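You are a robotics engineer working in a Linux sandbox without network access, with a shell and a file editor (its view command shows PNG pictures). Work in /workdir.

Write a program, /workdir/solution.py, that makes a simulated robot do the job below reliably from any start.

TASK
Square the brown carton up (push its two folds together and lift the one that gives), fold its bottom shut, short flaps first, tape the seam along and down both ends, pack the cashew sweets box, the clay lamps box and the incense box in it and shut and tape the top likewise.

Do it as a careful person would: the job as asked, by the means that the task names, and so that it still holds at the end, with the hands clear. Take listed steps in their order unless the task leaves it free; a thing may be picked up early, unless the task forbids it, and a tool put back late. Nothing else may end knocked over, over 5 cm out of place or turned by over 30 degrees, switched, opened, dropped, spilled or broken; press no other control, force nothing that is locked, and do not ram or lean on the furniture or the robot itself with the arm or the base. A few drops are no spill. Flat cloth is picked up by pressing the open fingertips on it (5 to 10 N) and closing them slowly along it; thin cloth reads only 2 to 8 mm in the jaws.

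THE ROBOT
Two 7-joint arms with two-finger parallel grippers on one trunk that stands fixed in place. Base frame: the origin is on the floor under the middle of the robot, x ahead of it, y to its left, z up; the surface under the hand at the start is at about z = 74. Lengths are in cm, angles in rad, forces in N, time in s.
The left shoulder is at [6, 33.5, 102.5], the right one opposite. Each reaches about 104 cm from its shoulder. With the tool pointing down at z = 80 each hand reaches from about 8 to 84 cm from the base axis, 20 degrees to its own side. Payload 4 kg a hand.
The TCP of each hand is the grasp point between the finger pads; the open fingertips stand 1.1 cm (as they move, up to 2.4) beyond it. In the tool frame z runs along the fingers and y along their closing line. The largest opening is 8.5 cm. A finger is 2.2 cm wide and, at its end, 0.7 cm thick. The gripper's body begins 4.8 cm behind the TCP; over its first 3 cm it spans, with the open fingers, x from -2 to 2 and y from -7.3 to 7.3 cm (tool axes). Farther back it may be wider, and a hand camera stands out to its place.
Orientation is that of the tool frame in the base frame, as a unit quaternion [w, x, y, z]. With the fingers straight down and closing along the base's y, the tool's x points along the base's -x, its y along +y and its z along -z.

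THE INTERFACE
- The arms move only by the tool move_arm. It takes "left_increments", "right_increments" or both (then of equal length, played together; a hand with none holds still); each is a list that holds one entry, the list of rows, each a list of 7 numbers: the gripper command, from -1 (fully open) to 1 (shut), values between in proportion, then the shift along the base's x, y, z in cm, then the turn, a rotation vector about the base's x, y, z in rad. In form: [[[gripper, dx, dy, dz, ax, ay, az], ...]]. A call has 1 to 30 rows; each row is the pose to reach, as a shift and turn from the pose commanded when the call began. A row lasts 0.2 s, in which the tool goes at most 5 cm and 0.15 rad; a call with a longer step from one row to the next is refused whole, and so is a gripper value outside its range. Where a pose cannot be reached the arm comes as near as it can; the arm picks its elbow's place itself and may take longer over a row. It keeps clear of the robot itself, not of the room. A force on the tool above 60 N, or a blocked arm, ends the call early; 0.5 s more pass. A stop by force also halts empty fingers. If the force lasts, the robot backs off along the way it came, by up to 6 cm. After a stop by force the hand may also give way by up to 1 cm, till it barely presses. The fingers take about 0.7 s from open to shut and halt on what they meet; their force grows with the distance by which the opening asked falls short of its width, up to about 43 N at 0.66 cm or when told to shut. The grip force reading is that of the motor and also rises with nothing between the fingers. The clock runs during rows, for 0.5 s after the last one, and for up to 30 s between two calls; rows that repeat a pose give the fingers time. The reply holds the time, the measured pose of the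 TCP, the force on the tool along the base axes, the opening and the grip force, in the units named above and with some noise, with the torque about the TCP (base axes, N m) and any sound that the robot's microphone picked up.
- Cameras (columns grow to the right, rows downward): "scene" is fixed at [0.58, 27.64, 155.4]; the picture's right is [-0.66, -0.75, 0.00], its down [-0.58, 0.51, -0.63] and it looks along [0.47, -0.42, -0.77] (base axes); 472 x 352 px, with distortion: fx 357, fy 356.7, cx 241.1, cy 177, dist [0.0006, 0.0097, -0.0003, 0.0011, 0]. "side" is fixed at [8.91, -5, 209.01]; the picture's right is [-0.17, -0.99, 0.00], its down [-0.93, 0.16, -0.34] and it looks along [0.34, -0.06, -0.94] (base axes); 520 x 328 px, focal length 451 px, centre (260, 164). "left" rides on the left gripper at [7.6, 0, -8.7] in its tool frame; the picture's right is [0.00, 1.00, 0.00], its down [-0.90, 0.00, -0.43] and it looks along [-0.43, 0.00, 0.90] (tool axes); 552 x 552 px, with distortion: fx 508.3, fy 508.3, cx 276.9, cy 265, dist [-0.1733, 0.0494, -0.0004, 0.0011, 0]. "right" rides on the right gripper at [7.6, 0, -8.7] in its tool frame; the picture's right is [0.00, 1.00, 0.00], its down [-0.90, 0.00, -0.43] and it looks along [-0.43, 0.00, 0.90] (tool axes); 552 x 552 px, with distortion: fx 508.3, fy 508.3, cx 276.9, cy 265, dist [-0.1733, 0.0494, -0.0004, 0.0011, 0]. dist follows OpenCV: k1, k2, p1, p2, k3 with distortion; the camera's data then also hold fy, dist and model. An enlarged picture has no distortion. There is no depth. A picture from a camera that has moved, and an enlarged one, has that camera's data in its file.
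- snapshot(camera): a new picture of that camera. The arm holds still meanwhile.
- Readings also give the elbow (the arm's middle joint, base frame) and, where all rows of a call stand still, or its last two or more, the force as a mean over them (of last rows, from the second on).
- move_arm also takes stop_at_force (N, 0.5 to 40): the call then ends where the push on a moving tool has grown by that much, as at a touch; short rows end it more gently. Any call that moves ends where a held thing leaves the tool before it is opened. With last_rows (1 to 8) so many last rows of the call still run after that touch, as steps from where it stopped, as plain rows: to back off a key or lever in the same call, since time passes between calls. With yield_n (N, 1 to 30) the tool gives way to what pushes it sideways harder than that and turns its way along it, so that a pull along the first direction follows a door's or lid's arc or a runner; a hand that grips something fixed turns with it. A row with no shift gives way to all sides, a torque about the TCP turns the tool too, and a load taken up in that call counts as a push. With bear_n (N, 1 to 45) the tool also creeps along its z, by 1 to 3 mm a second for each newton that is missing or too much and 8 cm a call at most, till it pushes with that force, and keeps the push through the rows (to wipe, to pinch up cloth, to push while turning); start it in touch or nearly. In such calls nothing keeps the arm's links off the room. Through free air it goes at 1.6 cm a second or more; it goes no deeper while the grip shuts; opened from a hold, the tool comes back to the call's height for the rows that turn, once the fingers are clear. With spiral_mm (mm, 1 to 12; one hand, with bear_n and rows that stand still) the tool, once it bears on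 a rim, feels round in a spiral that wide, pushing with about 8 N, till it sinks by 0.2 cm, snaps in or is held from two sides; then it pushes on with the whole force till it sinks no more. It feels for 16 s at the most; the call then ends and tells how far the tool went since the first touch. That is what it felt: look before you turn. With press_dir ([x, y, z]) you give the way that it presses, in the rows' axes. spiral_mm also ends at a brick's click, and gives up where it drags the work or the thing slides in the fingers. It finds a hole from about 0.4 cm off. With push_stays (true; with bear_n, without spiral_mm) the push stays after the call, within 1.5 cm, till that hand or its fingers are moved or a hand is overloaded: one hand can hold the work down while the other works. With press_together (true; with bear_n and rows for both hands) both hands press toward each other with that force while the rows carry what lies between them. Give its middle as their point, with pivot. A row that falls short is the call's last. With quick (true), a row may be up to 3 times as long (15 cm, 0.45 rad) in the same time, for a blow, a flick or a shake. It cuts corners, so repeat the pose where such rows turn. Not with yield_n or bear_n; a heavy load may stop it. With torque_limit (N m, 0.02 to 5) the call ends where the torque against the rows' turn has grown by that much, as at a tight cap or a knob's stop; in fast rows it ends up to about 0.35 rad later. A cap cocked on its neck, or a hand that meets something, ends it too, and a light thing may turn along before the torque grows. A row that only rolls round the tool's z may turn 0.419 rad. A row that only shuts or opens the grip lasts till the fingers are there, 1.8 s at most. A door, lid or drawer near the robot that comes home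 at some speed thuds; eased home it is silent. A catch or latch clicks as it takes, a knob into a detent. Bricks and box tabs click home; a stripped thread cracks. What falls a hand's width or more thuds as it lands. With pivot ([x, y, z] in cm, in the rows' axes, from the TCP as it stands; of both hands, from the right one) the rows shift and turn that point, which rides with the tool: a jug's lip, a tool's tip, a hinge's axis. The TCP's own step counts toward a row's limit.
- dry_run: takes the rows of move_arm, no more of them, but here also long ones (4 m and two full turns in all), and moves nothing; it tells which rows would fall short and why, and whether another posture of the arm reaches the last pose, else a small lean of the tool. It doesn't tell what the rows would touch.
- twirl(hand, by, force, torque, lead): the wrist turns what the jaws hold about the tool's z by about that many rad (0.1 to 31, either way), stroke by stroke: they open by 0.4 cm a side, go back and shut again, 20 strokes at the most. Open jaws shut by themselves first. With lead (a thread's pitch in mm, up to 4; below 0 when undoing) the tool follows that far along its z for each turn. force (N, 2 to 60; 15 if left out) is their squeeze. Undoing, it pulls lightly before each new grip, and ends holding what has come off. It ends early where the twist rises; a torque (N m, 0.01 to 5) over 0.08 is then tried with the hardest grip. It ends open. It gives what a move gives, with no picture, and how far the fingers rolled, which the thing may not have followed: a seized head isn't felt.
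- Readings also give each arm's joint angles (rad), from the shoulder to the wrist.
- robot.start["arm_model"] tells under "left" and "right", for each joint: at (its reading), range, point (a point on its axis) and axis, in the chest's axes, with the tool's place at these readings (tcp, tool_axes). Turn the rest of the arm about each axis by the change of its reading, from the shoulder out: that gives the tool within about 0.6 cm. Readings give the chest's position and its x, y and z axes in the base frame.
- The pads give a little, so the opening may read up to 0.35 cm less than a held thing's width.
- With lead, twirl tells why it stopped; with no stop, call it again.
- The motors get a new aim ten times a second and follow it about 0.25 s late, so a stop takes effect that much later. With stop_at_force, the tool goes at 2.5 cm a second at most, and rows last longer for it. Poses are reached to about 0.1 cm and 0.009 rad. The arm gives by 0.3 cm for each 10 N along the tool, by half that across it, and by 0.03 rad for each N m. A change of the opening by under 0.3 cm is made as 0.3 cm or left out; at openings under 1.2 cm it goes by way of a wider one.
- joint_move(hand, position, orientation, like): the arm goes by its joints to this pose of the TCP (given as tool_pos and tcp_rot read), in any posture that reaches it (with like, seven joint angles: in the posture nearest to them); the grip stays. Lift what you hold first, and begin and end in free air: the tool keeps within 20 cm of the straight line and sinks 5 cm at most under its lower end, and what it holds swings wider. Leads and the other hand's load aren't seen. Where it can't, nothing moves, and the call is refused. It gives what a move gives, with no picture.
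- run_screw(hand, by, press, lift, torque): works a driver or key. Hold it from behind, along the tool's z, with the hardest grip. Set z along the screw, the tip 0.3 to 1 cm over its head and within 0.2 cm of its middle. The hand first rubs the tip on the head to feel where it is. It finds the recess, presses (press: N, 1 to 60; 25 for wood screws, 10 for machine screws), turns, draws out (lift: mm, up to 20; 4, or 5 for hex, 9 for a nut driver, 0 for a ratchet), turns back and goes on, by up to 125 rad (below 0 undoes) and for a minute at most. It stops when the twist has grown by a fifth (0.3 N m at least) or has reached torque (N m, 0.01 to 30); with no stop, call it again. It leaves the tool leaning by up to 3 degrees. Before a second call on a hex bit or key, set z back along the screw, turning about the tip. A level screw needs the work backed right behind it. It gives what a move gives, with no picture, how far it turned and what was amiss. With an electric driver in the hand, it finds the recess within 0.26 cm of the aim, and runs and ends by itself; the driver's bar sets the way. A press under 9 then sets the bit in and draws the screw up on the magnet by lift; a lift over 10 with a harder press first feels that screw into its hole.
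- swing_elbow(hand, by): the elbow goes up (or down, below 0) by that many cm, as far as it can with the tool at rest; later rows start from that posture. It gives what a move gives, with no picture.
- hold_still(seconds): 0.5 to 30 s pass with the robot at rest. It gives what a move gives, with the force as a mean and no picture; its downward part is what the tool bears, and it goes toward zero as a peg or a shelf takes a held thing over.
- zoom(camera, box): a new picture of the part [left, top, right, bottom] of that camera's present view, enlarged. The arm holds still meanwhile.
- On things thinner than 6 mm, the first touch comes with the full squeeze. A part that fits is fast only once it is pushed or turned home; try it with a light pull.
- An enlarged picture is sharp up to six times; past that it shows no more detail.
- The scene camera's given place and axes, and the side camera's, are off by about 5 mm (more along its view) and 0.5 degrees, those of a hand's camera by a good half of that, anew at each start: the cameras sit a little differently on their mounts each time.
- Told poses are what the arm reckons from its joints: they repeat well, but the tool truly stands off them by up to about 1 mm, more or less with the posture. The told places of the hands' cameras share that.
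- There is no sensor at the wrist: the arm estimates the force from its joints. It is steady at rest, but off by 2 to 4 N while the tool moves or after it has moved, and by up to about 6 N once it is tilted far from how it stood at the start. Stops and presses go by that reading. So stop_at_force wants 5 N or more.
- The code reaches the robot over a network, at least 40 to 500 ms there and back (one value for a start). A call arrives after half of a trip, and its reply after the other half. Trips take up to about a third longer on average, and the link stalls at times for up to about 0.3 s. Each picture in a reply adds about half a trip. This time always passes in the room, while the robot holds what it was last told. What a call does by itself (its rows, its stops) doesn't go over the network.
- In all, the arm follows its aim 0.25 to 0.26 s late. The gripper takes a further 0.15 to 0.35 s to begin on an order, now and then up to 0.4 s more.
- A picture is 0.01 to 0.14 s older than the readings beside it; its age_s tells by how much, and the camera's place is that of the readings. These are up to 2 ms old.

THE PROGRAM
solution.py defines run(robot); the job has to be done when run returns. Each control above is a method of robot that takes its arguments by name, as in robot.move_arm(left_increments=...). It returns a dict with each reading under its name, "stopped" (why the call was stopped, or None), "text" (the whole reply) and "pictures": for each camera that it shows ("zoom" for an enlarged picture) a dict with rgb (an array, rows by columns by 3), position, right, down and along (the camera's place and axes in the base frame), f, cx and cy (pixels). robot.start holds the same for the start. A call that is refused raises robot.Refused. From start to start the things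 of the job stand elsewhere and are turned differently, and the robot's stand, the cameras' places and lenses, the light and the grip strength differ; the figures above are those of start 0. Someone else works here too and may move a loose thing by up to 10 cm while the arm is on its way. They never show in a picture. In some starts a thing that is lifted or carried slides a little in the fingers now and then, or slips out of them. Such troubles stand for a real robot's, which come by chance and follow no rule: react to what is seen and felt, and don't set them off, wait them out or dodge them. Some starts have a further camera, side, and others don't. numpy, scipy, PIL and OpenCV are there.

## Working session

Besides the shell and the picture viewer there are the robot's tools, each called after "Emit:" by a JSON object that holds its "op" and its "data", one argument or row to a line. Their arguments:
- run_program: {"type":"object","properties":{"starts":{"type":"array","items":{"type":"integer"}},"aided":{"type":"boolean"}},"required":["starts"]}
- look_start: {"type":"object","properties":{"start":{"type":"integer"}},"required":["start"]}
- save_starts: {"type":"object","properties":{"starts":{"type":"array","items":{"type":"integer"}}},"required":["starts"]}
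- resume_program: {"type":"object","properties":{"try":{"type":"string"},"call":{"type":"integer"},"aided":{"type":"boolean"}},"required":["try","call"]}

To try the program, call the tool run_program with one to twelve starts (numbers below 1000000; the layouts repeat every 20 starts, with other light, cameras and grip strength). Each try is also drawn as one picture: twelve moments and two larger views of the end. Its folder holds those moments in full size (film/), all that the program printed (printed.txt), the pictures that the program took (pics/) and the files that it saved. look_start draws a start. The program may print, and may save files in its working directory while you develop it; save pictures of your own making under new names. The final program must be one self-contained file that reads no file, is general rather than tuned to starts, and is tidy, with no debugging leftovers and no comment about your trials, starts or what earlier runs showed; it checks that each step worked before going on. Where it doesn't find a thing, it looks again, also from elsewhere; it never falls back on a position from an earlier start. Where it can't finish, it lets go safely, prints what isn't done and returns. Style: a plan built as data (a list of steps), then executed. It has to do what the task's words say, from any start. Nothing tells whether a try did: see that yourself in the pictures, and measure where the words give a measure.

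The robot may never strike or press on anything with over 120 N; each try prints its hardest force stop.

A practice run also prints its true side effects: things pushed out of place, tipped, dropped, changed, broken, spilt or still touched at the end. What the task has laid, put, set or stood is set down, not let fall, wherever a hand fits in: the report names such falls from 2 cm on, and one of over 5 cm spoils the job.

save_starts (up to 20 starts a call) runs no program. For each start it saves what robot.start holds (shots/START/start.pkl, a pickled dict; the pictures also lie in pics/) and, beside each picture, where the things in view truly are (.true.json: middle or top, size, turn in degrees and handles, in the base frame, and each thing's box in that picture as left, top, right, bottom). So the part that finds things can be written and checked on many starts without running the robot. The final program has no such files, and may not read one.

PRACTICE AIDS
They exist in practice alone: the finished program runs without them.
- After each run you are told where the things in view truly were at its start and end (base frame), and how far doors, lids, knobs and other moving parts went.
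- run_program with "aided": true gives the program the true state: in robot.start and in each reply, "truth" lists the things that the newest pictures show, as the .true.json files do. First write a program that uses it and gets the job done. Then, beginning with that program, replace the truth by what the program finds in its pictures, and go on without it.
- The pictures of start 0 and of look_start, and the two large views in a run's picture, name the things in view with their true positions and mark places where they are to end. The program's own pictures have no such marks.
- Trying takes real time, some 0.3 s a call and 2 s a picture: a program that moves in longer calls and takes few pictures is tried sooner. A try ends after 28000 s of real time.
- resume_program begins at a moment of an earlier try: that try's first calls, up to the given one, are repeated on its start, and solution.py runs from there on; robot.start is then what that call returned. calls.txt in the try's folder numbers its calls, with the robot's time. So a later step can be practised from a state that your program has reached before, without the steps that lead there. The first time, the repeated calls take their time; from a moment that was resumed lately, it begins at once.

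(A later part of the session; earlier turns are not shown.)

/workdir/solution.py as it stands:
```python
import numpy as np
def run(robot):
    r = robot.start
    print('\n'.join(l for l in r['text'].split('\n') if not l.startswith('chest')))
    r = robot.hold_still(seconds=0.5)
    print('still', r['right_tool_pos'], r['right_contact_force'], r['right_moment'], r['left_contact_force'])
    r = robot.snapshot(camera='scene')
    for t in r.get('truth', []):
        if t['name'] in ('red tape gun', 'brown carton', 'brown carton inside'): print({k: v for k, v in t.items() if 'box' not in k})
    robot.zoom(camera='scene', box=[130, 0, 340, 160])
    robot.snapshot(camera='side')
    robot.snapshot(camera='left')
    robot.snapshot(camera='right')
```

Emit:
{"op": "resume_program", "data": {
  "try": "090_start157",
  "call": 146,
  "aided": true
}}

```text
start 157: the program ran to its end; ended at 302 s after 6 calls; force stops 0; side effects: none; picture: runs/091_start157/film.png
truly, at the start (base frame, cm): brown carton middle [49.0, -5.1, 74.2], turned -75.0 degrees; cashew sweets box middle [41.8, 17.9, 75.7], turned 112.0 degrees; brown carton inside top [44.7, -6.3, 82.8], turned -75.0 degrees; clay lamps box middle [54.8, 19.9, 75.9], turned -116.0 degrees; incense box middle [67.8, 20.6, 75.2], turned -56.0 degrees; brown carton back wall middle [53.4, -21.5, 75.2], turned to 178.0 degrees (shut 90.0, open 0.0); brown carton back bottom flap middle [44.4, -23.9, 75.2], turned to 0.0 degrees (shut 90.0, open 0.0); brown carton back top flap middle [62.5, -19.0, 75.2], turned to 0.0 degrees (shut 90.0, open 0.0); brown carton front bottom flap middle [39.9, -7.5, 74.2], turned to 0.0 degrees (shut 90.0, open 0.0); brown carton left wall middle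 [48.1, -1.7, 74.9], turned to 2.0 degrees (shut 90.0, open 0.0); brown carton left bottom flap middle [39.4, -4.1, 74.9], turned to 0.0 degrees (shut 90.0, open 0.0); brown carton front top flap middle [58.1, -2.6, 74.2], turned to 0.0 degrees (shut 90.0, open 0.0); brown carton left top flap middle [56.8, 0.6, 74.9], turned to 0.0 degrees (shut 90.0, open 0.0); red tape gun middle [53.9, -50.6, 76.9], turned 10.0 degrees; carton leaflet middle [90.0, -24.6, 87.3], turned -95.0 degrees
truly, at the end (base frame, cm): brown carton middle [43.0, -10.5, 87.6], turned -149.0 degrees; cashew sweets box middle [41.9, 27.3, 75.7], turned 90.0 degrees; brown carton inside top [47.5, -17.9, 92.1], turned -149.0 degrees; clay lamps box middle [53.8, 27.4, 75.9], turned 90.0 degrees; incense box middle [67.4, 21.3, 75.2], turned -90.0 degrees; brown carton front bottom flap middle [44.8, -13.4, 95.4], turned to 51.9 degrees (shut 90.0, open 0.0); brown carton left bottom flap middle [54.2, -13.9, 92.5], turned to 87.6 degrees (shut 90.0, open 0.0); brown carton back wall middle [51.9, -25.4, 87.6], turned to 90.3 degrees (shut 90.0, open 0.0); brown carton back bottom flap middle [50.2, -22.5, 95.4], turned to 51.8 degrees (shut 90.0, open 0.0); brown carton left wall middle [57.9, -11.7, 87.6], turned to 89.7 degrees (shut 90.0, open 0.0); brown carton right bottom flap middle [40.7, -22.1, 92.5], turned to 87.6 degrees (shut 90.0, open 0.0); brown carton back top flap middle [51.9, -25.3, 78.3], turned to 1.3 degrees (shut 90.0, open 0.0); brown carton right wall middle [37.1, -24.3, 87.6], turned to 89.7 degrees (shut 90.0, open 0.0); brown carton right top flap middle [37.0, -24.3, 78.7], turned to -0.0 degrees (shut 90.0, open 0.0); brown carton left top flap middle [57.9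, -11.7, 78.7], turned to -0.0 degrees (shut 90.0, open 0.0); brown carton front top flap middle [43.0, -10.5, 78.3], turned to -0.2 degrees (shut 90.0, open 0.0)
truly, parts that move: brown carton back wall turns from 90 (shut) to 0 (open) degrees: 178 at the start, 45.7 to 178 on the way, 90.3 at the end; brown carton back bottom flap turns from 90 (shut) to 0 (open) degrees: 0 at the start, -1.4 to 90.3 on the way, 51.8 at the end; brown carton back top flap turns from 90 (shut) to 0 (open) degrees: 0 at the start, 0 to 3.2 on the way, 1.3 at the end; brown carton front bottom flap turns from 90 (shut) to 0 (open) degrees: 0 at the start, 0 to 90.3 on the way, 51.9 at the end; brown carton left wall turns from 90 (shut) to 0 (open) degrees: 2 at the start, 2 to 134.3 on the way, 89.7 at the end; brown carton left bottom flap turns from 90 (shut) to 0 (open) degrees: 0 at the start, 0 to 90 on the way, 87.6 at the end; brown carton front top flap turns from 90 (shut) to 0 (open) degrees: 0 at the start, -0.4 to 4.6 on the way, -0.2 at the end; brown carton left top flap turns from 90 (shut) to 0 (open) degrees: 0 at the start, 0 to 0 on the way, -0 at the end
clock: 298.0
left_tool_pos: [50.72, -2.99, 117.34]
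left_tcp_rot: [0.233, 0.965, 0.026, 0.118]
left_contact_force: [0.3, 0.3, 0.3]
left_moment: [-0.2, 0.22, 0.03]
left_width: 8.52
left_grip_force: 0.0
left_joint angles: [0.452, 0.293, -0.122, 1.239, -0.236, 1.15, -0.569]
left_elbow: [17.09, 28.19, 142.78]
right_tool_pos: [53.88, -51.65, 100.83]
right_tcp_rot: [-0.021, 0.971, 0.089, 0.222]
right_contact_force: [-1.1, 0.7, -0.6]
right_moment: [-0.05, -0.19, -0.18]
right_width: 8.52
right_grip_force: 0.0
right_joint angles: [-1.368, 0.702, -1.395, 1.703, 0.691, 0.906, 0.035]
right_elbow: [10.32, -59.41, 134.98]
right joints allow a turn about the tool's z of: [4.014, -3.491]
still [53.88, -51.64, 100.83] [-0.8, 0.8, -0.4] [-0.06, -0.15, -0.19] [0.1, 0.4, 0.2]
{'name': 'brown carton', 'centre': [43.0, -10.5, 87.6], 'size': [24.0, 10.1, 0.4], 'yaw': -149.0, 'tilt': 90, 'foot_top_z': [82.6, 92.7]}
{'name': 'brown carton inside', 'top': [47.5, -17.9, 92.1], 'size': [22.8, 15.8], 'yaw': -149.0}
```

```bash
cd /workdir; cp dev/final_v4.py solution.py; ls runs/091_start157/pics | tail; cat dev/mont.py; python3 dev/mont.py v/p1.png $(ls runs/091_start157/pics/*.png | tail -5) runs/090_start157/pics/167_right.png runs/090_start157/pics/178_right.png runs/090_start157/pics/179_left.png 2>&1 | tail -3
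```

```text
184_scene.json
184_scene.png
185_zoom.json
185_zoom.png
186_side.json
186_side.png
187_left.json
187_left.png
188_right.json
188_right.png
import sys,glob,os
from PIL import Image,ImageDraw
# usage: mont.py run [size] [cols] [pattern...]
run=sys.argv[1]
run=sorted(glob.glob('/workdir/runs/*'))[-1] if run=='last' else glob.glob(f'/workdir/runs/{run}*')[0]
S=int(sys.argv[2]) if len(sys.argv)>2 else 480
C=int(sys.argv[3]) if len(sys.argv)>3 else 3
fs=[f for f in sorted(glob.glob(run+'/pics/*.png')) if '/000_' not in f]
if len(sys.argv)>4: fs=[f for p in sys.argv[4:] for f in sorted(glob.glob(run+'/'+p))]
ims=[Image.open(f) for f in fs]
H=max(int(i.height*S/i.width) for i in ims)
m=Image.new('RGB',(S*min(C,len(ims)),H*((len(ims)+C-1)//C)))
for k,(f,i) in enumerate(zip(fs,ims)):
    j=i.convert('RGB').resize((S,int(i.height*S/i.width)),Image.LANCZOS); ImageDraw.Draw(j).text((2,2),os.path.basename(f),fill=(255,255,0))
    m.paste(j,((k%C)*S,(k//C)*H))
m.save('/workdir/v/a.png'); print(run,len(ims),m.size)
    run=sorted(glob.glob('/workdir/runs/*'))[-1] if run=='last' else glob.glob(f'/workdir/runs/{run}*')[0]
                                                                     ~~~~~~~~~~~~~~~~~~~~~~~~~~~~~~~~~~^^^
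IndexError: list index out of range
```

```bash
cd /workdir; python3 dev/mont.py 091_start157 520 3 'pics/184*.png' 'pics/186*.png' 'pics/187*.png' 'pics/188*.png' 'pics/167*.png' 'pics/179*.png'
```

```text
/workdir/runs/091_start157 4 (1560, 1040)
```

View /workdir/v/a.png

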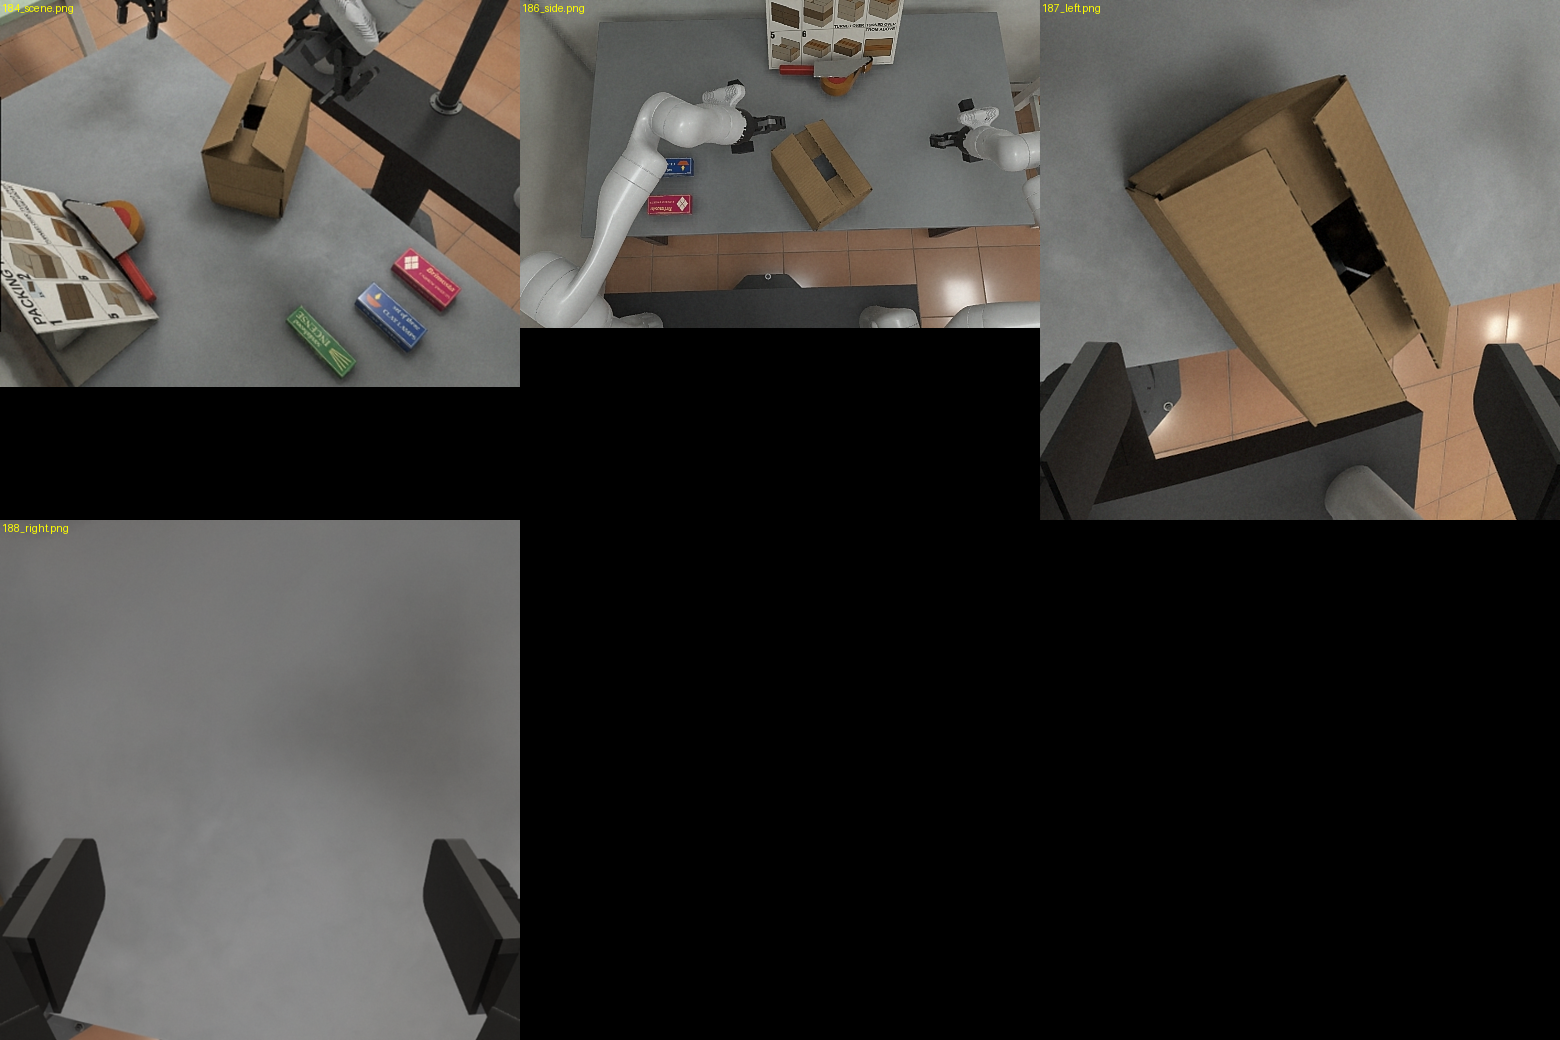

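```bash
cd /workdir; cat dev/verify.py; python3 dev/verify.py v/ver1.png 090_start152 090_start153 090_start154 090_start155; python3 dev/verify.py v/ver2.png 090_start156 090_start158 090_start159 090_start160; python3 dev/verify.py v/ver3.png 090_start161 090_start162 090_start163
```

```text
import sys,glob,json,os
import numpy as np
from PIL import Image,ImageDraw
out=sys.argv[1]; runs=[glob.glob(f'/workdir/runs/{r}')[0] for r in sys.argv[2:]]
S=270
m=Image.new('RGB',(S*5,S*len(runs)))
for row,run in enumerate(runs):
    def pics(side):
        fs=sorted(glob.glob(f'{run}/pics/*_{side}.png'))[1:]
        return [(f,json.load(open(f[:-3]+'json'))) for f in fs]
    L,R=pics('left'),pics('right')
    def al(j):
        for k in ('along','looks_along','forward'):
            if k in j: return np.array(j[k])
        raise SystemExit(str(j))
    def like(P): return [f for f,j in P if al(j)@al(P[-1][1])>0.99]
    l,r=like(L),like(R)
    num=lambda f:int(os.path.basename(f)[:3])
    # packed: last left picture of the longest run of left-only pictures after the bottom is taped
    rs=[num(f) for f,_ in R if num(f)>num(l[0])]
    gaps=[(b-a,b) for a,b in zip(rs,rs[1:])]
    end=max(gaps)[1]
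    packed=[f for f,_ in L if num(f)<end-3][-1]
    print(run,[num(f) for f in l],[num(f) for f in r],num(packed))
    for c,f in enumerate([l[0],r[0],packed,l[-1],r[-1]]):
        im=Image.open(f).convert('RGB').crop((40,20,512,492)).resize((S,S),Image.LANCZOS)
        ImageDraw.Draw(im).text((2,2),run[-3:]+' '+os.path.basename(f),fill=(255,255,0))
        m.paste(im,(c*S,row*S))
m.save(out)
/workdir/runs/090_start152 [207, 389] [208, 390] 286
/workdir/runs/090_start153 [216, 402] [217, 403] 296
/workdir/runs/090_start154 [265, 440] [266, 441] 341
/workdir/runs/090_start155 [220, 415] [221, 416] 311
/workdir/runs/090_start156 [211, 391] [212, 392] 292
/workdir/runs/090_start158 [214, 390] [215, 391] 294
/workdir/runs/090_start159 [222, 399] [223, 400] 300
/workdir/runs/090_start160 [219, 396] [220, 397] 297
/workdir/runs/090_start161 [219, 399] [220, 400] 296
/workdir/runs/090_start162 [252, 432] [253, 433] 332
/workdir/runs/090_start163 [217, 403] [218, 404] 299
```

View /workdir/v/ver1.png

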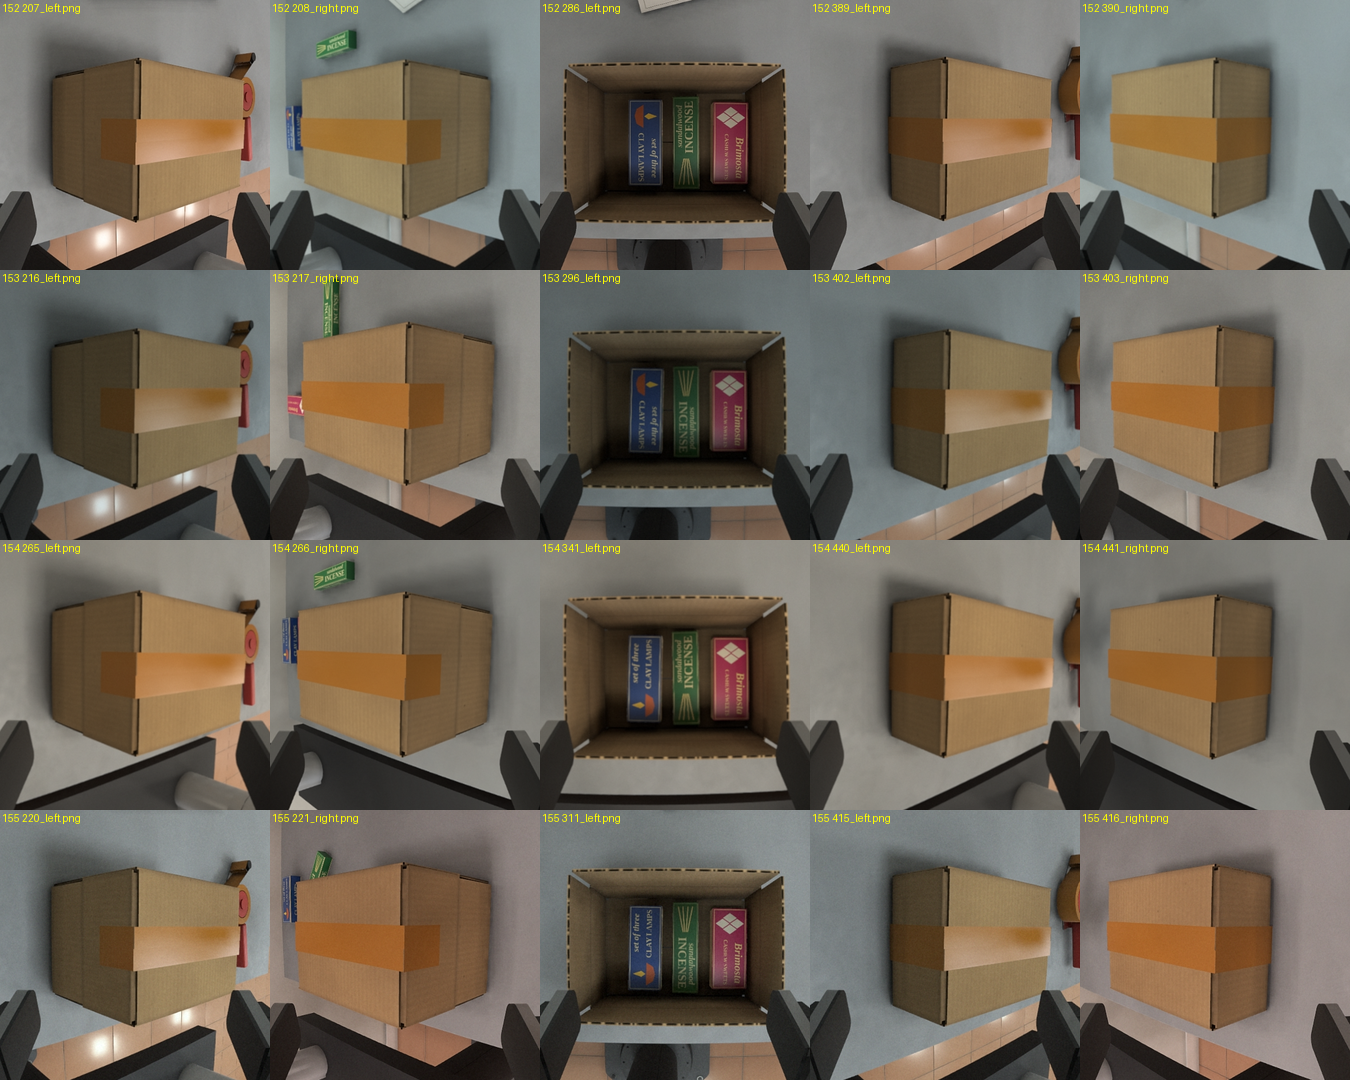

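View /workdir/v/ver2.png

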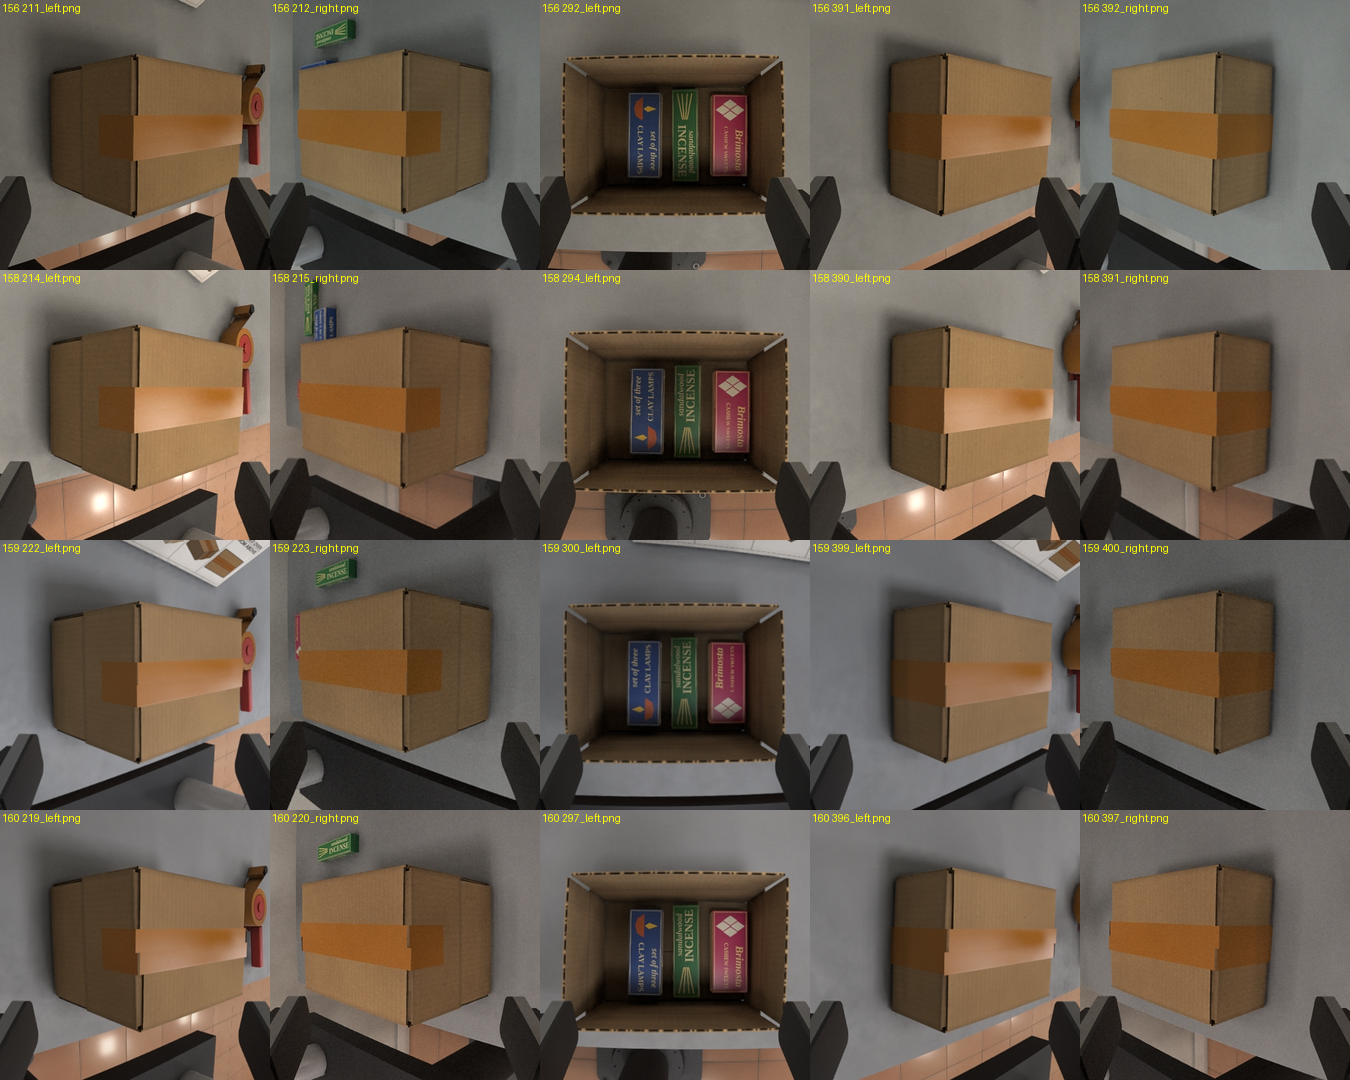

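View /workdir/v/ver3.png

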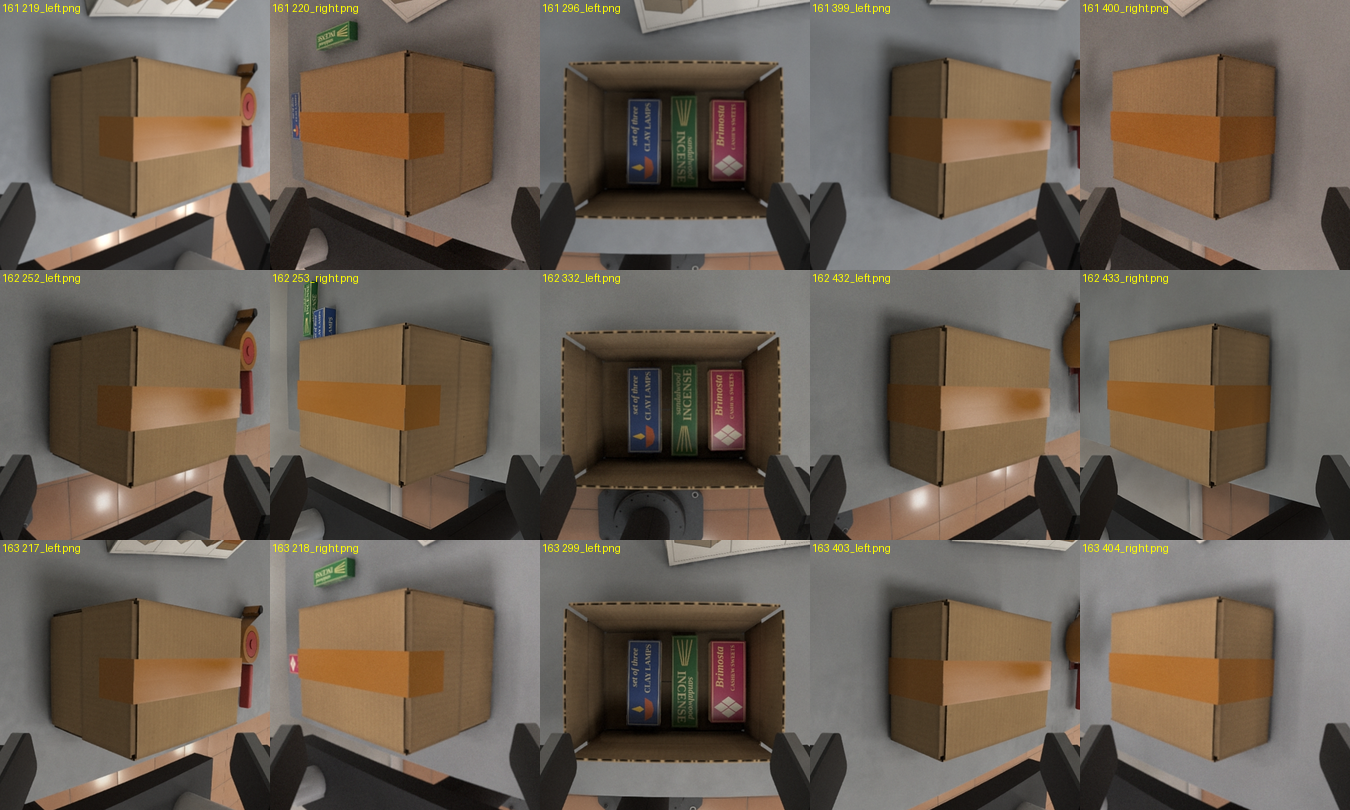

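```bash
cd /workdir; cmp solution.py dev/final_v4.py && echo same; cat dev/src/a_base.py dev/src/b_vision.py
```

```text
same
"""Square a flat carton up, shut and tape its bottom, pack three boxes, shut and tape its top.

Lengths are in cm, angles in degrees and forces in N. A thing's own frame has its origin on the
table under its middle; the carton's has x across its seam and y along it, toward the left hand.
"""
import re
from collections import Counter
from copy import copy
from dataclasses import astuple, dataclass, replace
from functools import partial
from itertools import product
from typing import Callable

import cv2
import numpy as np
from scipy.optimize import least_squares
from scipy.spatial.transform import Rotation

X, Y, Z = np.eye(3)
TABLE = 74.0
SIDES = {"left": 1, "right": -1}
OPEN, SHUT = 8.5, 0.0


class Trouble(Exception):
    """A step did not go as it should."""


# ---------------------------------------------------------------- geometry

def vec(*values):
    return np.array(values, float)


def unit(vector):
    return np.asarray(vector, float) / np.linalg.norm(vector)


def rot(axis, angle):
    return Rotation.from_rotvec(np.radians(angle) * axis).as_matrix()


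def angle_of(cosine):
    return np.degrees(np.arccos(np.clip(cosine, -1, 1)))


def turn_between(start, end):
    return Rotation.from_matrix(end @ start.T).as_rotvec()


def wrapped(angle, period=360):
    return (angle + period / 2) % period - period / 2


def sweep(start, end, step=5.0):
    """Evenly spaced values after start, up to and with end."""
    return np.linspace(start, end, max(1, int(np.ceil(abs(end - start) / step))) + 1)[1:]


DOWN = np.column_stack([X, -Y, -Z])


def outward(side, lean):
    """A hand leaning out to its own side, with its camera on the outside."""
    return rot(X, -side * lean) @ rot(Z, side * 90) @ DOWN


def finger_length(opening):
    return np.interp(opening, [0, 2, 4, 6, 7.5, OPEN], [2.4, 2.4, 2.22, 1.87, 1.46, 1.1])


@dataclass(frozen=True)
class Aim:
    """A pose of a hand's TCP, with the opening of its fingers."""
    at: np.ndarray
    axes: np.ndarray
    opening: float

    @property
    def tip(self):
        return self.at + finger_length(self.opening) * self.axes[:, 2]

    def shifted(self, by):
        return replace(self, at=self.at + by)

    def raised(self, height):
        """The same aim, at least so high above the table."""
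        return self.shifted(max(0, TABLE + height - self.at[2]) * Z)

    def opened(self, opening):
        return replace(self, opening=opening)

    def slid(self, x, y, z, pitch, turn=0.0):
        return Aim(self.at + (x, y, z), rot(Z, turn) @ rot(Y, pitch) @ self.axes, self.opening)

    def carried(self, points, hold):
        """Where points of a held thing are, given the hand's pose in the thing's frame."""
        return self.at + (points - hold.at) @ hold.axes @ self.axes.T


@dataclass(frozen=True)
class Place:
    """Where a thing stands on the table and how it is turned."""
    x: float
    y: float
    turn: float = 0.0

    @property
    def origin(self):
        return vec(self.x, self.y, TABLE)

    @property
    def axes(self):
        return rot(Z, self.turn)

    def world(self, points):
        return self.origin + np.asarray(points, float) @ self.axes.T

    def local(self, points):
        return (points - self.origin) @ self.axes

    def aim(self, tip, axes, opening=SHUT):
        """The aim that has the fingertips at a point of this frame."""
        return Aim(self.world(tip - finger_length(opening) * axes[:, 2]), self.axes @ axes, opening)

    def holding(self, hold):
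        """The aim that has a thing at this place, given the hand's pose in the thing's frame."""
        return Aim(self.world(hold.at), self.axes @ hold.axes, hold.opening)

    def distance(self, other):
        return np.hypot(self.x - other.x, self.y - other.y)

    def way_to(self, other):
        start, end = vec(self.x, self.y, self.turn), vec(other.x, other.y, other.turn)
        share = 5.0 / max(5.0, abs(other.turn - self.turn))
        return [Place(*(start + part * (end - start))) for part in sweep(0, 1, share)]


# ---------------------------------------------------------------- the things

CARD = 0.35
END, FLANK = 12.2, 8.68                # from the carton's middle to its short and its long walls
SHORT_HINGE, LONG_HINGE = 4.7, 5.05    # from the middle of the walls to the flaps' hinges
FLAP = 8.5
FOLD = 20.5                            # from the middle of the flat carton to its folds
END_WALL = 17.0

BOXES = {"cashew sweets box": (13.0, 5.6, 3.4),
         "clay lamps box": (13.5, 5.2, 3.8),
         "incense box": (15.0, 4.2, 2.4)}
FRAME_SHARE = 0.14                     # of a top's width, taken by its printed frame

# Hue, half its range and least saturation, once the table is made grey.
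COLOURS = {"carton": (36.5, 9, 0.25),
           "tape gun": (4, 9, 0.3),
           "tape roll": (24, 11, 0.44),
           "cashew sweets box": (339, 15, 0.13),
           "clay lamps box": (220, 22, 0.2),
           "incense box": (122, 38, 0.17)}

# The tape gun's frame: x from the handle to the roller, y toward the blade, z along the roll.
GUN_ROLLER, ROLLER_RADIUS = vec(14.15, -5.05, 2.9), 1.2
GUN_GRIP = vec(-5.0, -1.7, 3.2)


def block(xs, ys, zs):
    return np.array(list(product(xs, ys, zs)), float)


def disc(x, y, z, radius):
    angles = np.radians(np.arange(0, 360, 12))
    return vec(x, y, z) + radius * np.column_stack([np.cos(angles), np.sin(angles), 0 * angles])


def box_block(size):
    length, width, height = size
    return block((-length / 2, length / 2), (-width / 2, width / 2), (0, height))


GUN_HUB = disc(3.6, 0.85, 5.45, 3.55)
GUN_ROLL = np.vstack([disc(3.6, 0.85, z, 5.4) for z in (0.5, 5.3)])
GUN_HANDLE = block((-15.2, -1.9), (-2.8, -0.6), (1.6, 4.8))
GUN_NOSE = np.vstack([disc(*GUN_ROLLER[:2], z, ROLLER_RADIUS) for z in (0.4, 5.4)])
GUN_TAPE = np.array([(x, y, z) for x, y in ((8.4, 3.35), (13.1, -5.6)) for z in (0.5, 5.3)])
GUN_BODY = np.vstack([GUN_ROLL, GUN_HANDLE, GUN_HUB, GUN_NOSE, disc(3.6, -1.0, 0, 3.2)])
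GUN_UNDERSIDE = [block((-15.2, -5.0), (-2.8, -0.6), (1.6, 4.8)), GUN_ROLL[GUN_ROLL[:, 1] > 2.3]]
GUN_FALLS = ((180, 0), (90, -7), (270, -21), (270, 48))    # the rolls and pitches at which a fallen gun rests
FLAT_CARTON = block((-13.5, 13.5), (0.15 - FOLD, FOLD - 0.15), (0.3, 1.0))


@dataclass(frozen=True)
class GunPlace(Place):
    """Where the tape gun rests, hub up or else rolled about its handle and pitched."""
    roll: float = 0.0
    pitch: float = 0.0

    @property
    def origin(self):
        return vec(self.x, self.y, TABLE - (GUN_BODY @ self.axes[2]).min())

    @property
    def axes(self):
        return rot(Z, self.turn) @ rot(Y, self.pitch) @ rot(X, self.roll)


@dataclass(frozen=True)
class Posture:
    """How the squared carton rests; its flaps that count are those up, or those ahead when it lies."""
    tilt: float
    depth: float    # from the middle of the walls to the other end

    @property
    def waist(self):
        return FLANK + CARD / 2 if self.tilt else self.depth

    @property
    def top(self):
        return self.waist + LONG_HINGE + CARD / 2

    def shape(self, values):
        """Convex parts for x, y, turn, skew and the folds of the left, right, far and near flap."""
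        skew, outer = np.radians(values[3]), CARD / 2
        flank, end = FLANK + outer, END + outer
        parts = [block((-flank, flank), (-end, end), (-self.depth, SHORT_HINGE + outer))]
        for out, fold in zip((Y, -Y, X, -X), values[4:]):
            half = (END if out[0] else FLANK) - 0.45
            flap = block((-half, half), (0, FLAP), (-outer, outer))
            parts.append(hinge(out) + flap @ [np.cross(Z, out), *flap_axes(out, fold)])
        pose = np.array([[np.cos(skew), -np.sin(skew), 0], Y, Z]) @ rot(Y, self.tilt).T
        waist = self.waist * (np.cos(skew) if self.tilt else 1)
        return [Place(*values[:3]).world(part @ pose + waist * Z) for part in parts]


TUBE = Posture(90, LONG_HINGE + FLAP)
BOTTOM_UP = Posture(0, LONG_HINGE + FLAP)
ON_ITS_SIDE = Posture(90, LONG_HINGE + CARD / 2)
UPRIGHT = Posture(0, LONG_HINGE + CARD / 2)


def hinge(out):
    """The middle of the hinge on the wall that faces out, from the middle of the walls."""
    return FLANK * out + LONG_HINGE * Z if out[0] else END * out + SHORT_HINGE * Z


def flap_axes(out, fold):
    """The direction from a flap's hinge to its edge, and the way its outer face looks."""
    sin, cos = np.sin(np.radians(fold)), np.cos(np.radians(fold))
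    return cos * Z - sin * out, cos * out + sin * Z


def standing(parts):
    """The shape of a rigid thing, as a function of its x, y and turn."""
    return lambda values: [Place(*values).world(part) for part in parts]


# ---------------------------------------------------------------- seeing

CAMERA_AT = vec(7.6, 0, -8.7)
CAMERA_AXES = np.column_stack([Y, unit([-0.9, 0, -0.43]), unit([-0.43, 0, 0.9])])
PAD_OUTLINE = [(1.35, -2.5), (1.35, 0.65), (1.05, 0.95), (-0.7, 0.95), (-1.0, 0.65), (-1.0, -2.5)]


def looking(eye, target, up=X):
    """The aim that has a hand's camera at eye, looking at target."""
    along = unit(target - eye)
    right = unit(np.cross(along, up))
    axes = np.column_stack([right, np.cross(along, right), along]) @ CAMERA_AXES.T
    return Aim(eye - axes @ CAMERA_AT, axes, OPEN)


def table_colour(picture):
    """The colour of the grey table, the least warm of the large areas in a picture from above."""
    rgb = cv2.blur(picture["rgb"].astype(np.float32), (7, 7))[::4, ::4].reshape(-1, 3) + 1
    rgb = rgb[rgb.sum(1) > 0.6 * np.median(rgb.sum(1))]
    warmth = np.log(rgb[:, 0] / rgb[:, 2])
    return np.median(rgb[abs(warmth - np.percentile(warmth, 20)) < 0.06], axis=0)


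def closed(mask, size):
    return cv2.morphologyEx(mask, cv2.MORPH_CLOSE, np.ones((size, size)))


def opened(mask, size):
    return cv2.morphologyEx(mask, cv2.MORPH_OPEN, np.ones((size, size)))


def hull(points, like):
    return cv2.fillConvexPoly(np.zeros_like(like), cv2.convexHull(points), 1)


def with_print(mask, lit, off_table):
    """A box's colour, with its lettering and the light frame that is printed round its faces."""
    whole = mask.copy()
    for contour in cv2.findContours(closed(opened(mask & lit, 3), 15), cv2.RETR_EXTERNAL, cv2.CHAIN_APPROX_SIMPLE)[0]:
        body = hull(contour, mask)
        frame = round(FRAME_SHARE * cv2.distanceTransform(np.pad(body, 1), cv2.DIST_L2, 3).max())
        within = opened(mask & body, frame | 1)
        if within.any():
            brush = cv2.getStructuringElement(cv2.MORPH_ELLIPSE, (2 * frame + 1,) * 2)
            whole |= body | cv2.dilate(hull(cv2.findNonZero(within), mask), brush) & off_table
    return closed(whole, 13)


class View:
    """A hand camera's picture, freed of distortion, colour cast and the error of its mount."""

    def __init__(self, picture, grey, mount):
        self.axes = np.column_stack([picture["right"], picture["down"], picture["along"]])
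        self.eye = picture["position"] + self.axes @ mount
        self.focal, self.centre = 0.95 * picture["f"], vec(picture["cx"], picture["cy"]) - 0.5
        lens, plain = (np.array([[fx, 0, self.centre[0]], [0, fy, self.centre[1]], [0, 0, 1]])
                       for fx, fy in ((picture["f"], picture.get("fy", picture["f"])), (self.focal,) * 2))
        rgb = cv2.undistort(picture["rgb"], lens, np.array(picture.get("dist", [0.0] * 5)), None, plain)
        self.rgb = cv2.GaussianBlur(rgb.astype(np.float32), (0, 0), 1.0) / grey
        hue, saturation, value = cv2.split(cv2.cvtColor(self.rgb, cv2.COLOR_RGB2HSV))
        tinted = saturation * value > 0.05
        off_table = closed(cv2.medianBlur(np.uint8(saturation * (value + 0.15) > 0.1), 5), 11)
        self.masks = {"fingers": cv2.medianBlur(np.uint8((value < 0.5) & (saturation * value < 0.1)), 5)}
        for name, (middle, half, least) in COLOURS.items():
            mask = (abs(wrapped(hue - middle)) < half) & (saturation > least) & tinted
            mask = closed(cv2.medianBlur(mask.astype(np.uint8), 3), 5)
            self.masks[name] = with_print(mask, 1 - self.masks["fingers"], off_table) if name in BOXES else mask
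        self.masks["tape gun and roll"] = closed(self.masks["tape gun"] | self.masks["tape roll"], 13)

    def pixels(self, points):
        seen = (points - self.eye) @ self.axes
        return self.centre + self.focal * seen[..., :2] / np.maximum(seen[..., 2:], 1.0)

    def on_level(self, pixels, height):
        rays = np.column_stack([(pixels - self.centre) / self.focal, np.ones(len(pixels))]) @ self.axes.T
        return self.eye + rays * (TABLE + height - self.eye[2]) / np.minimum(rays[:, 2:], -0.05)

    def blobs(self, name, height, least_area, gap):
        """Middle and long axis of the largest patches of a colour, joined over gaps of so many cm."""
        scale = self.focal / (self.eye[2] - TABLE - height)
        mask = opened(self.masks[name], 3)
        _, labels = cv2.connectedComponents(cv2.dilate(mask, np.ones((1 + int(gap * scale),) * 2)))
        labels *= mask
        areas = np.bincount(labels.ravel())[1:] / scale ** 2
        for label in np.argsort(-areas)[:3]:
            if areas[label] > least_area:
                points = self.on_level(np.argwhere(labels == label + 1)[:, ::-1], height)
                ground = ((points - self.eye) @ self.axes[:, 2]) ** 3
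                axis = np.linalg.eigh(np.cov(points[:, :2].T, aweights=ground))[1][:, 1]
                yield (*np.average(points[:, :2], 0, ground), np.degrees(np.arctan2(axis[1], axis[0])))

    def features(self):
        """The pixels at which the picture has a distinct pattern, and a description of each."""
        shade = np.uint8(np.clip(128 + 70 * np.log(self.rgb.mean(2) + 0.05), 0, 255))
        spots, looks = cv2.SIFT_create(contrastThreshold=0.02).detectAndCompute(shade, None)
        return np.reshape([spot.pt for spot in spots], (-1, 2)), looks if spots else np.zeros((0, 128), np.float32)

    def outline(self, parts):
        """Points on the outline of convex parts, as weights of their corners, with outward normals."""
        corners = self.pixels(np.vstack(parts))
        covered = np.zeros(self.rgb.shape[:2], np.uint8)
        pick, first, weights, normals = np.eye(len(corners)), 0, [], []
        for part in parts:
            own = corners[first:first + len(part)].astype(np.float32)
            ring = first + cv2.convexHull(own, returnPoints=False)[:, 0]
            first += len(part)
            cv2.fillConvexPoly(covered, corners[ring].round().astype(np.int32), 1)
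            for start, end in zip(ring, np.roll(ring, -1)):
                edge = corners[end] - corners[start]
                count = min(round(np.linalg.norm(edge) / 7), 80)
                for share in (np.arange(count) + 0.5) / max(count, 1):
                    weights.append((1 - share) * pick[start] + share * pick[end])
                    normals.append(edge[::-1] * (1, -1) / np.hypot(*edge))
        weights, normals = np.reshape(weights, (-1, len(corners))), np.reshape(normals, (-1, 2))
        points = weights @ corners
        inside = ((points > 10) & (points < np.array(covered.shape[::-1]) - 10)).all(1)
        keep = inside & (sample(covered, points + 2.5 * normals) < 0.5)
        return weights[keep], normals[keep]

    def edges(self, name, points, normals, reach):
        """How far out from each point a colour ends, whether it does, and whether a finger hides it."""
        depth = 4 + reach // 3
        steps = np.arange(-reach - depth, reach + depth) + 0.5
        lines = points[:, None] + steps[:, None] * normals[:, None]
        sums = np.pad(np.cumsum(sample(self.masks[name], lines), axis=1), ((0, 0), (1, 0)))
        means = (sums[:, depth:] - sums[:, :-depth]) / depth
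        offsets = np.arange(-reach, reach + 1)
        strength = means[:, :-depth] - 1.5 * means[:, depth:] - 0.1 * abs(offsets) / reach
        found = strength.max(1) > 0.3
        hidden = ~found & (sample(self.masks["fingers"], points - 3 * normals) > 0.5) & (name != "fingers")
        return offsets[strength.argmax(1)], found, hidden


def sample(image, pixels):
    """The image's values at pixels, zero outside it."""
    columns, rows = np.moveaxis(np.round(pixels).astype(int), -1, 0)
    padded = np.pad(image, ((1, 1), (1, 1)) + ((0, 0),) * (image.ndim - 2))
    return padded[np.clip(rows + 1, 0, image.shape[0] + 1), np.clip(columns + 1, 0, image.shape[1] + 1)]


def fit(views, name, shape, guess, spread):
    """Adjust a shape's values till its outline lies on a colour's; also gives the share that does."""
    guess, spread = np.array(guess, float), np.array(spread, float)
    values = guess.copy()
    for reach in (30, 20, 12, 8, 5, 5):
        parts = shape(values)
        nudged = [np.vstack(shape(values + nudge)) for nudge in np.diag(spread / 100)]
        slopes, gaps, visible = [], [], 0
        for view in views:
            weights, normals = view.outline(parts)
            points = weights @ view.pixels(np.vstack(parts))
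            gap, found, hidden = view.edges(name, points, normals, reach)
            moved = [((weights @ view.pixels(corners) - points) * normals).sum(1) for corners in nudged]
            slopes.append(100 * np.column_stack(moved)[found])
            gaps.append(gap[found])
            visible += (~hidden).sum()
        slopes, gaps = np.vstack(slopes), np.concatenate(gaps)
        if len(gaps) < 10:
            return values, 0.0
        change = np.zeros(len(values))
        for slack in np.geomspace(reach, 1 + reach / 8, 5):
            trust = 0.1 / (1 + ((gaps - slopes @ change) / slack) ** 2)
            change = np.linalg.solve(slopes.T * trust @ slopes + np.eye(len(values)),
                                     slopes.T * trust @ gaps + (guess - values) / spread)
        values = values + change * spread
    return values, (abs(gaps - slopes @ change) < 3.5).sum() / visible


def best_fit(views, name, shape, guesses, spread):
    fits = [fit(views, name, shape, guess, spread) for guess in guesses]
    return max(fits, key=lambda result: result[1], default=(None, 0.0))


def mount_error(view, hand):
    """How far the camera sits from its told place, in its own axes, judged by the open finger pads."""
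    pads = [np.array([(x, side * OPEN / 2, z) for x, z in PAD_OUTLINE]) @ hand.axes.T + hand.at for side in (1, -1)]
    guesses = [(0, 0, depth) for depth in (0, -0.8, 0.8)]
    shift, match = best_fit([view], "fingers", lambda by: [pad - view.axes @ by for pad in pads], guesses, [0.5] * 3)
    return shift if match > 0.4 else np.zeros(3)


def first_edge(view, start, outward, length, contrast):
    """How far from start the first long straight edge crosses the table's plane, or the view ends."""
    steps, across = np.arange(0, length, 0.25), np.arange(-16, 16, 0.25)
    grid = start + steps[:, None, None] * outward + across[:, None] * np.cross(Z, outward)
    shade = np.log(cv2.blur(sample(view.rgb, view.pixels(grid)), (9, 3)) + 0.05)
    change = shade[4:] - shade[:-4]
    strength = np.percentile(abs(change[..., 1]) + 2 * abs(change[..., 0] - change[..., 2]), 40, axis=1)
    strong = np.flatnonzero(strength > contrast)
    return steps[strong[0] + 4] if len(strong) else length
```

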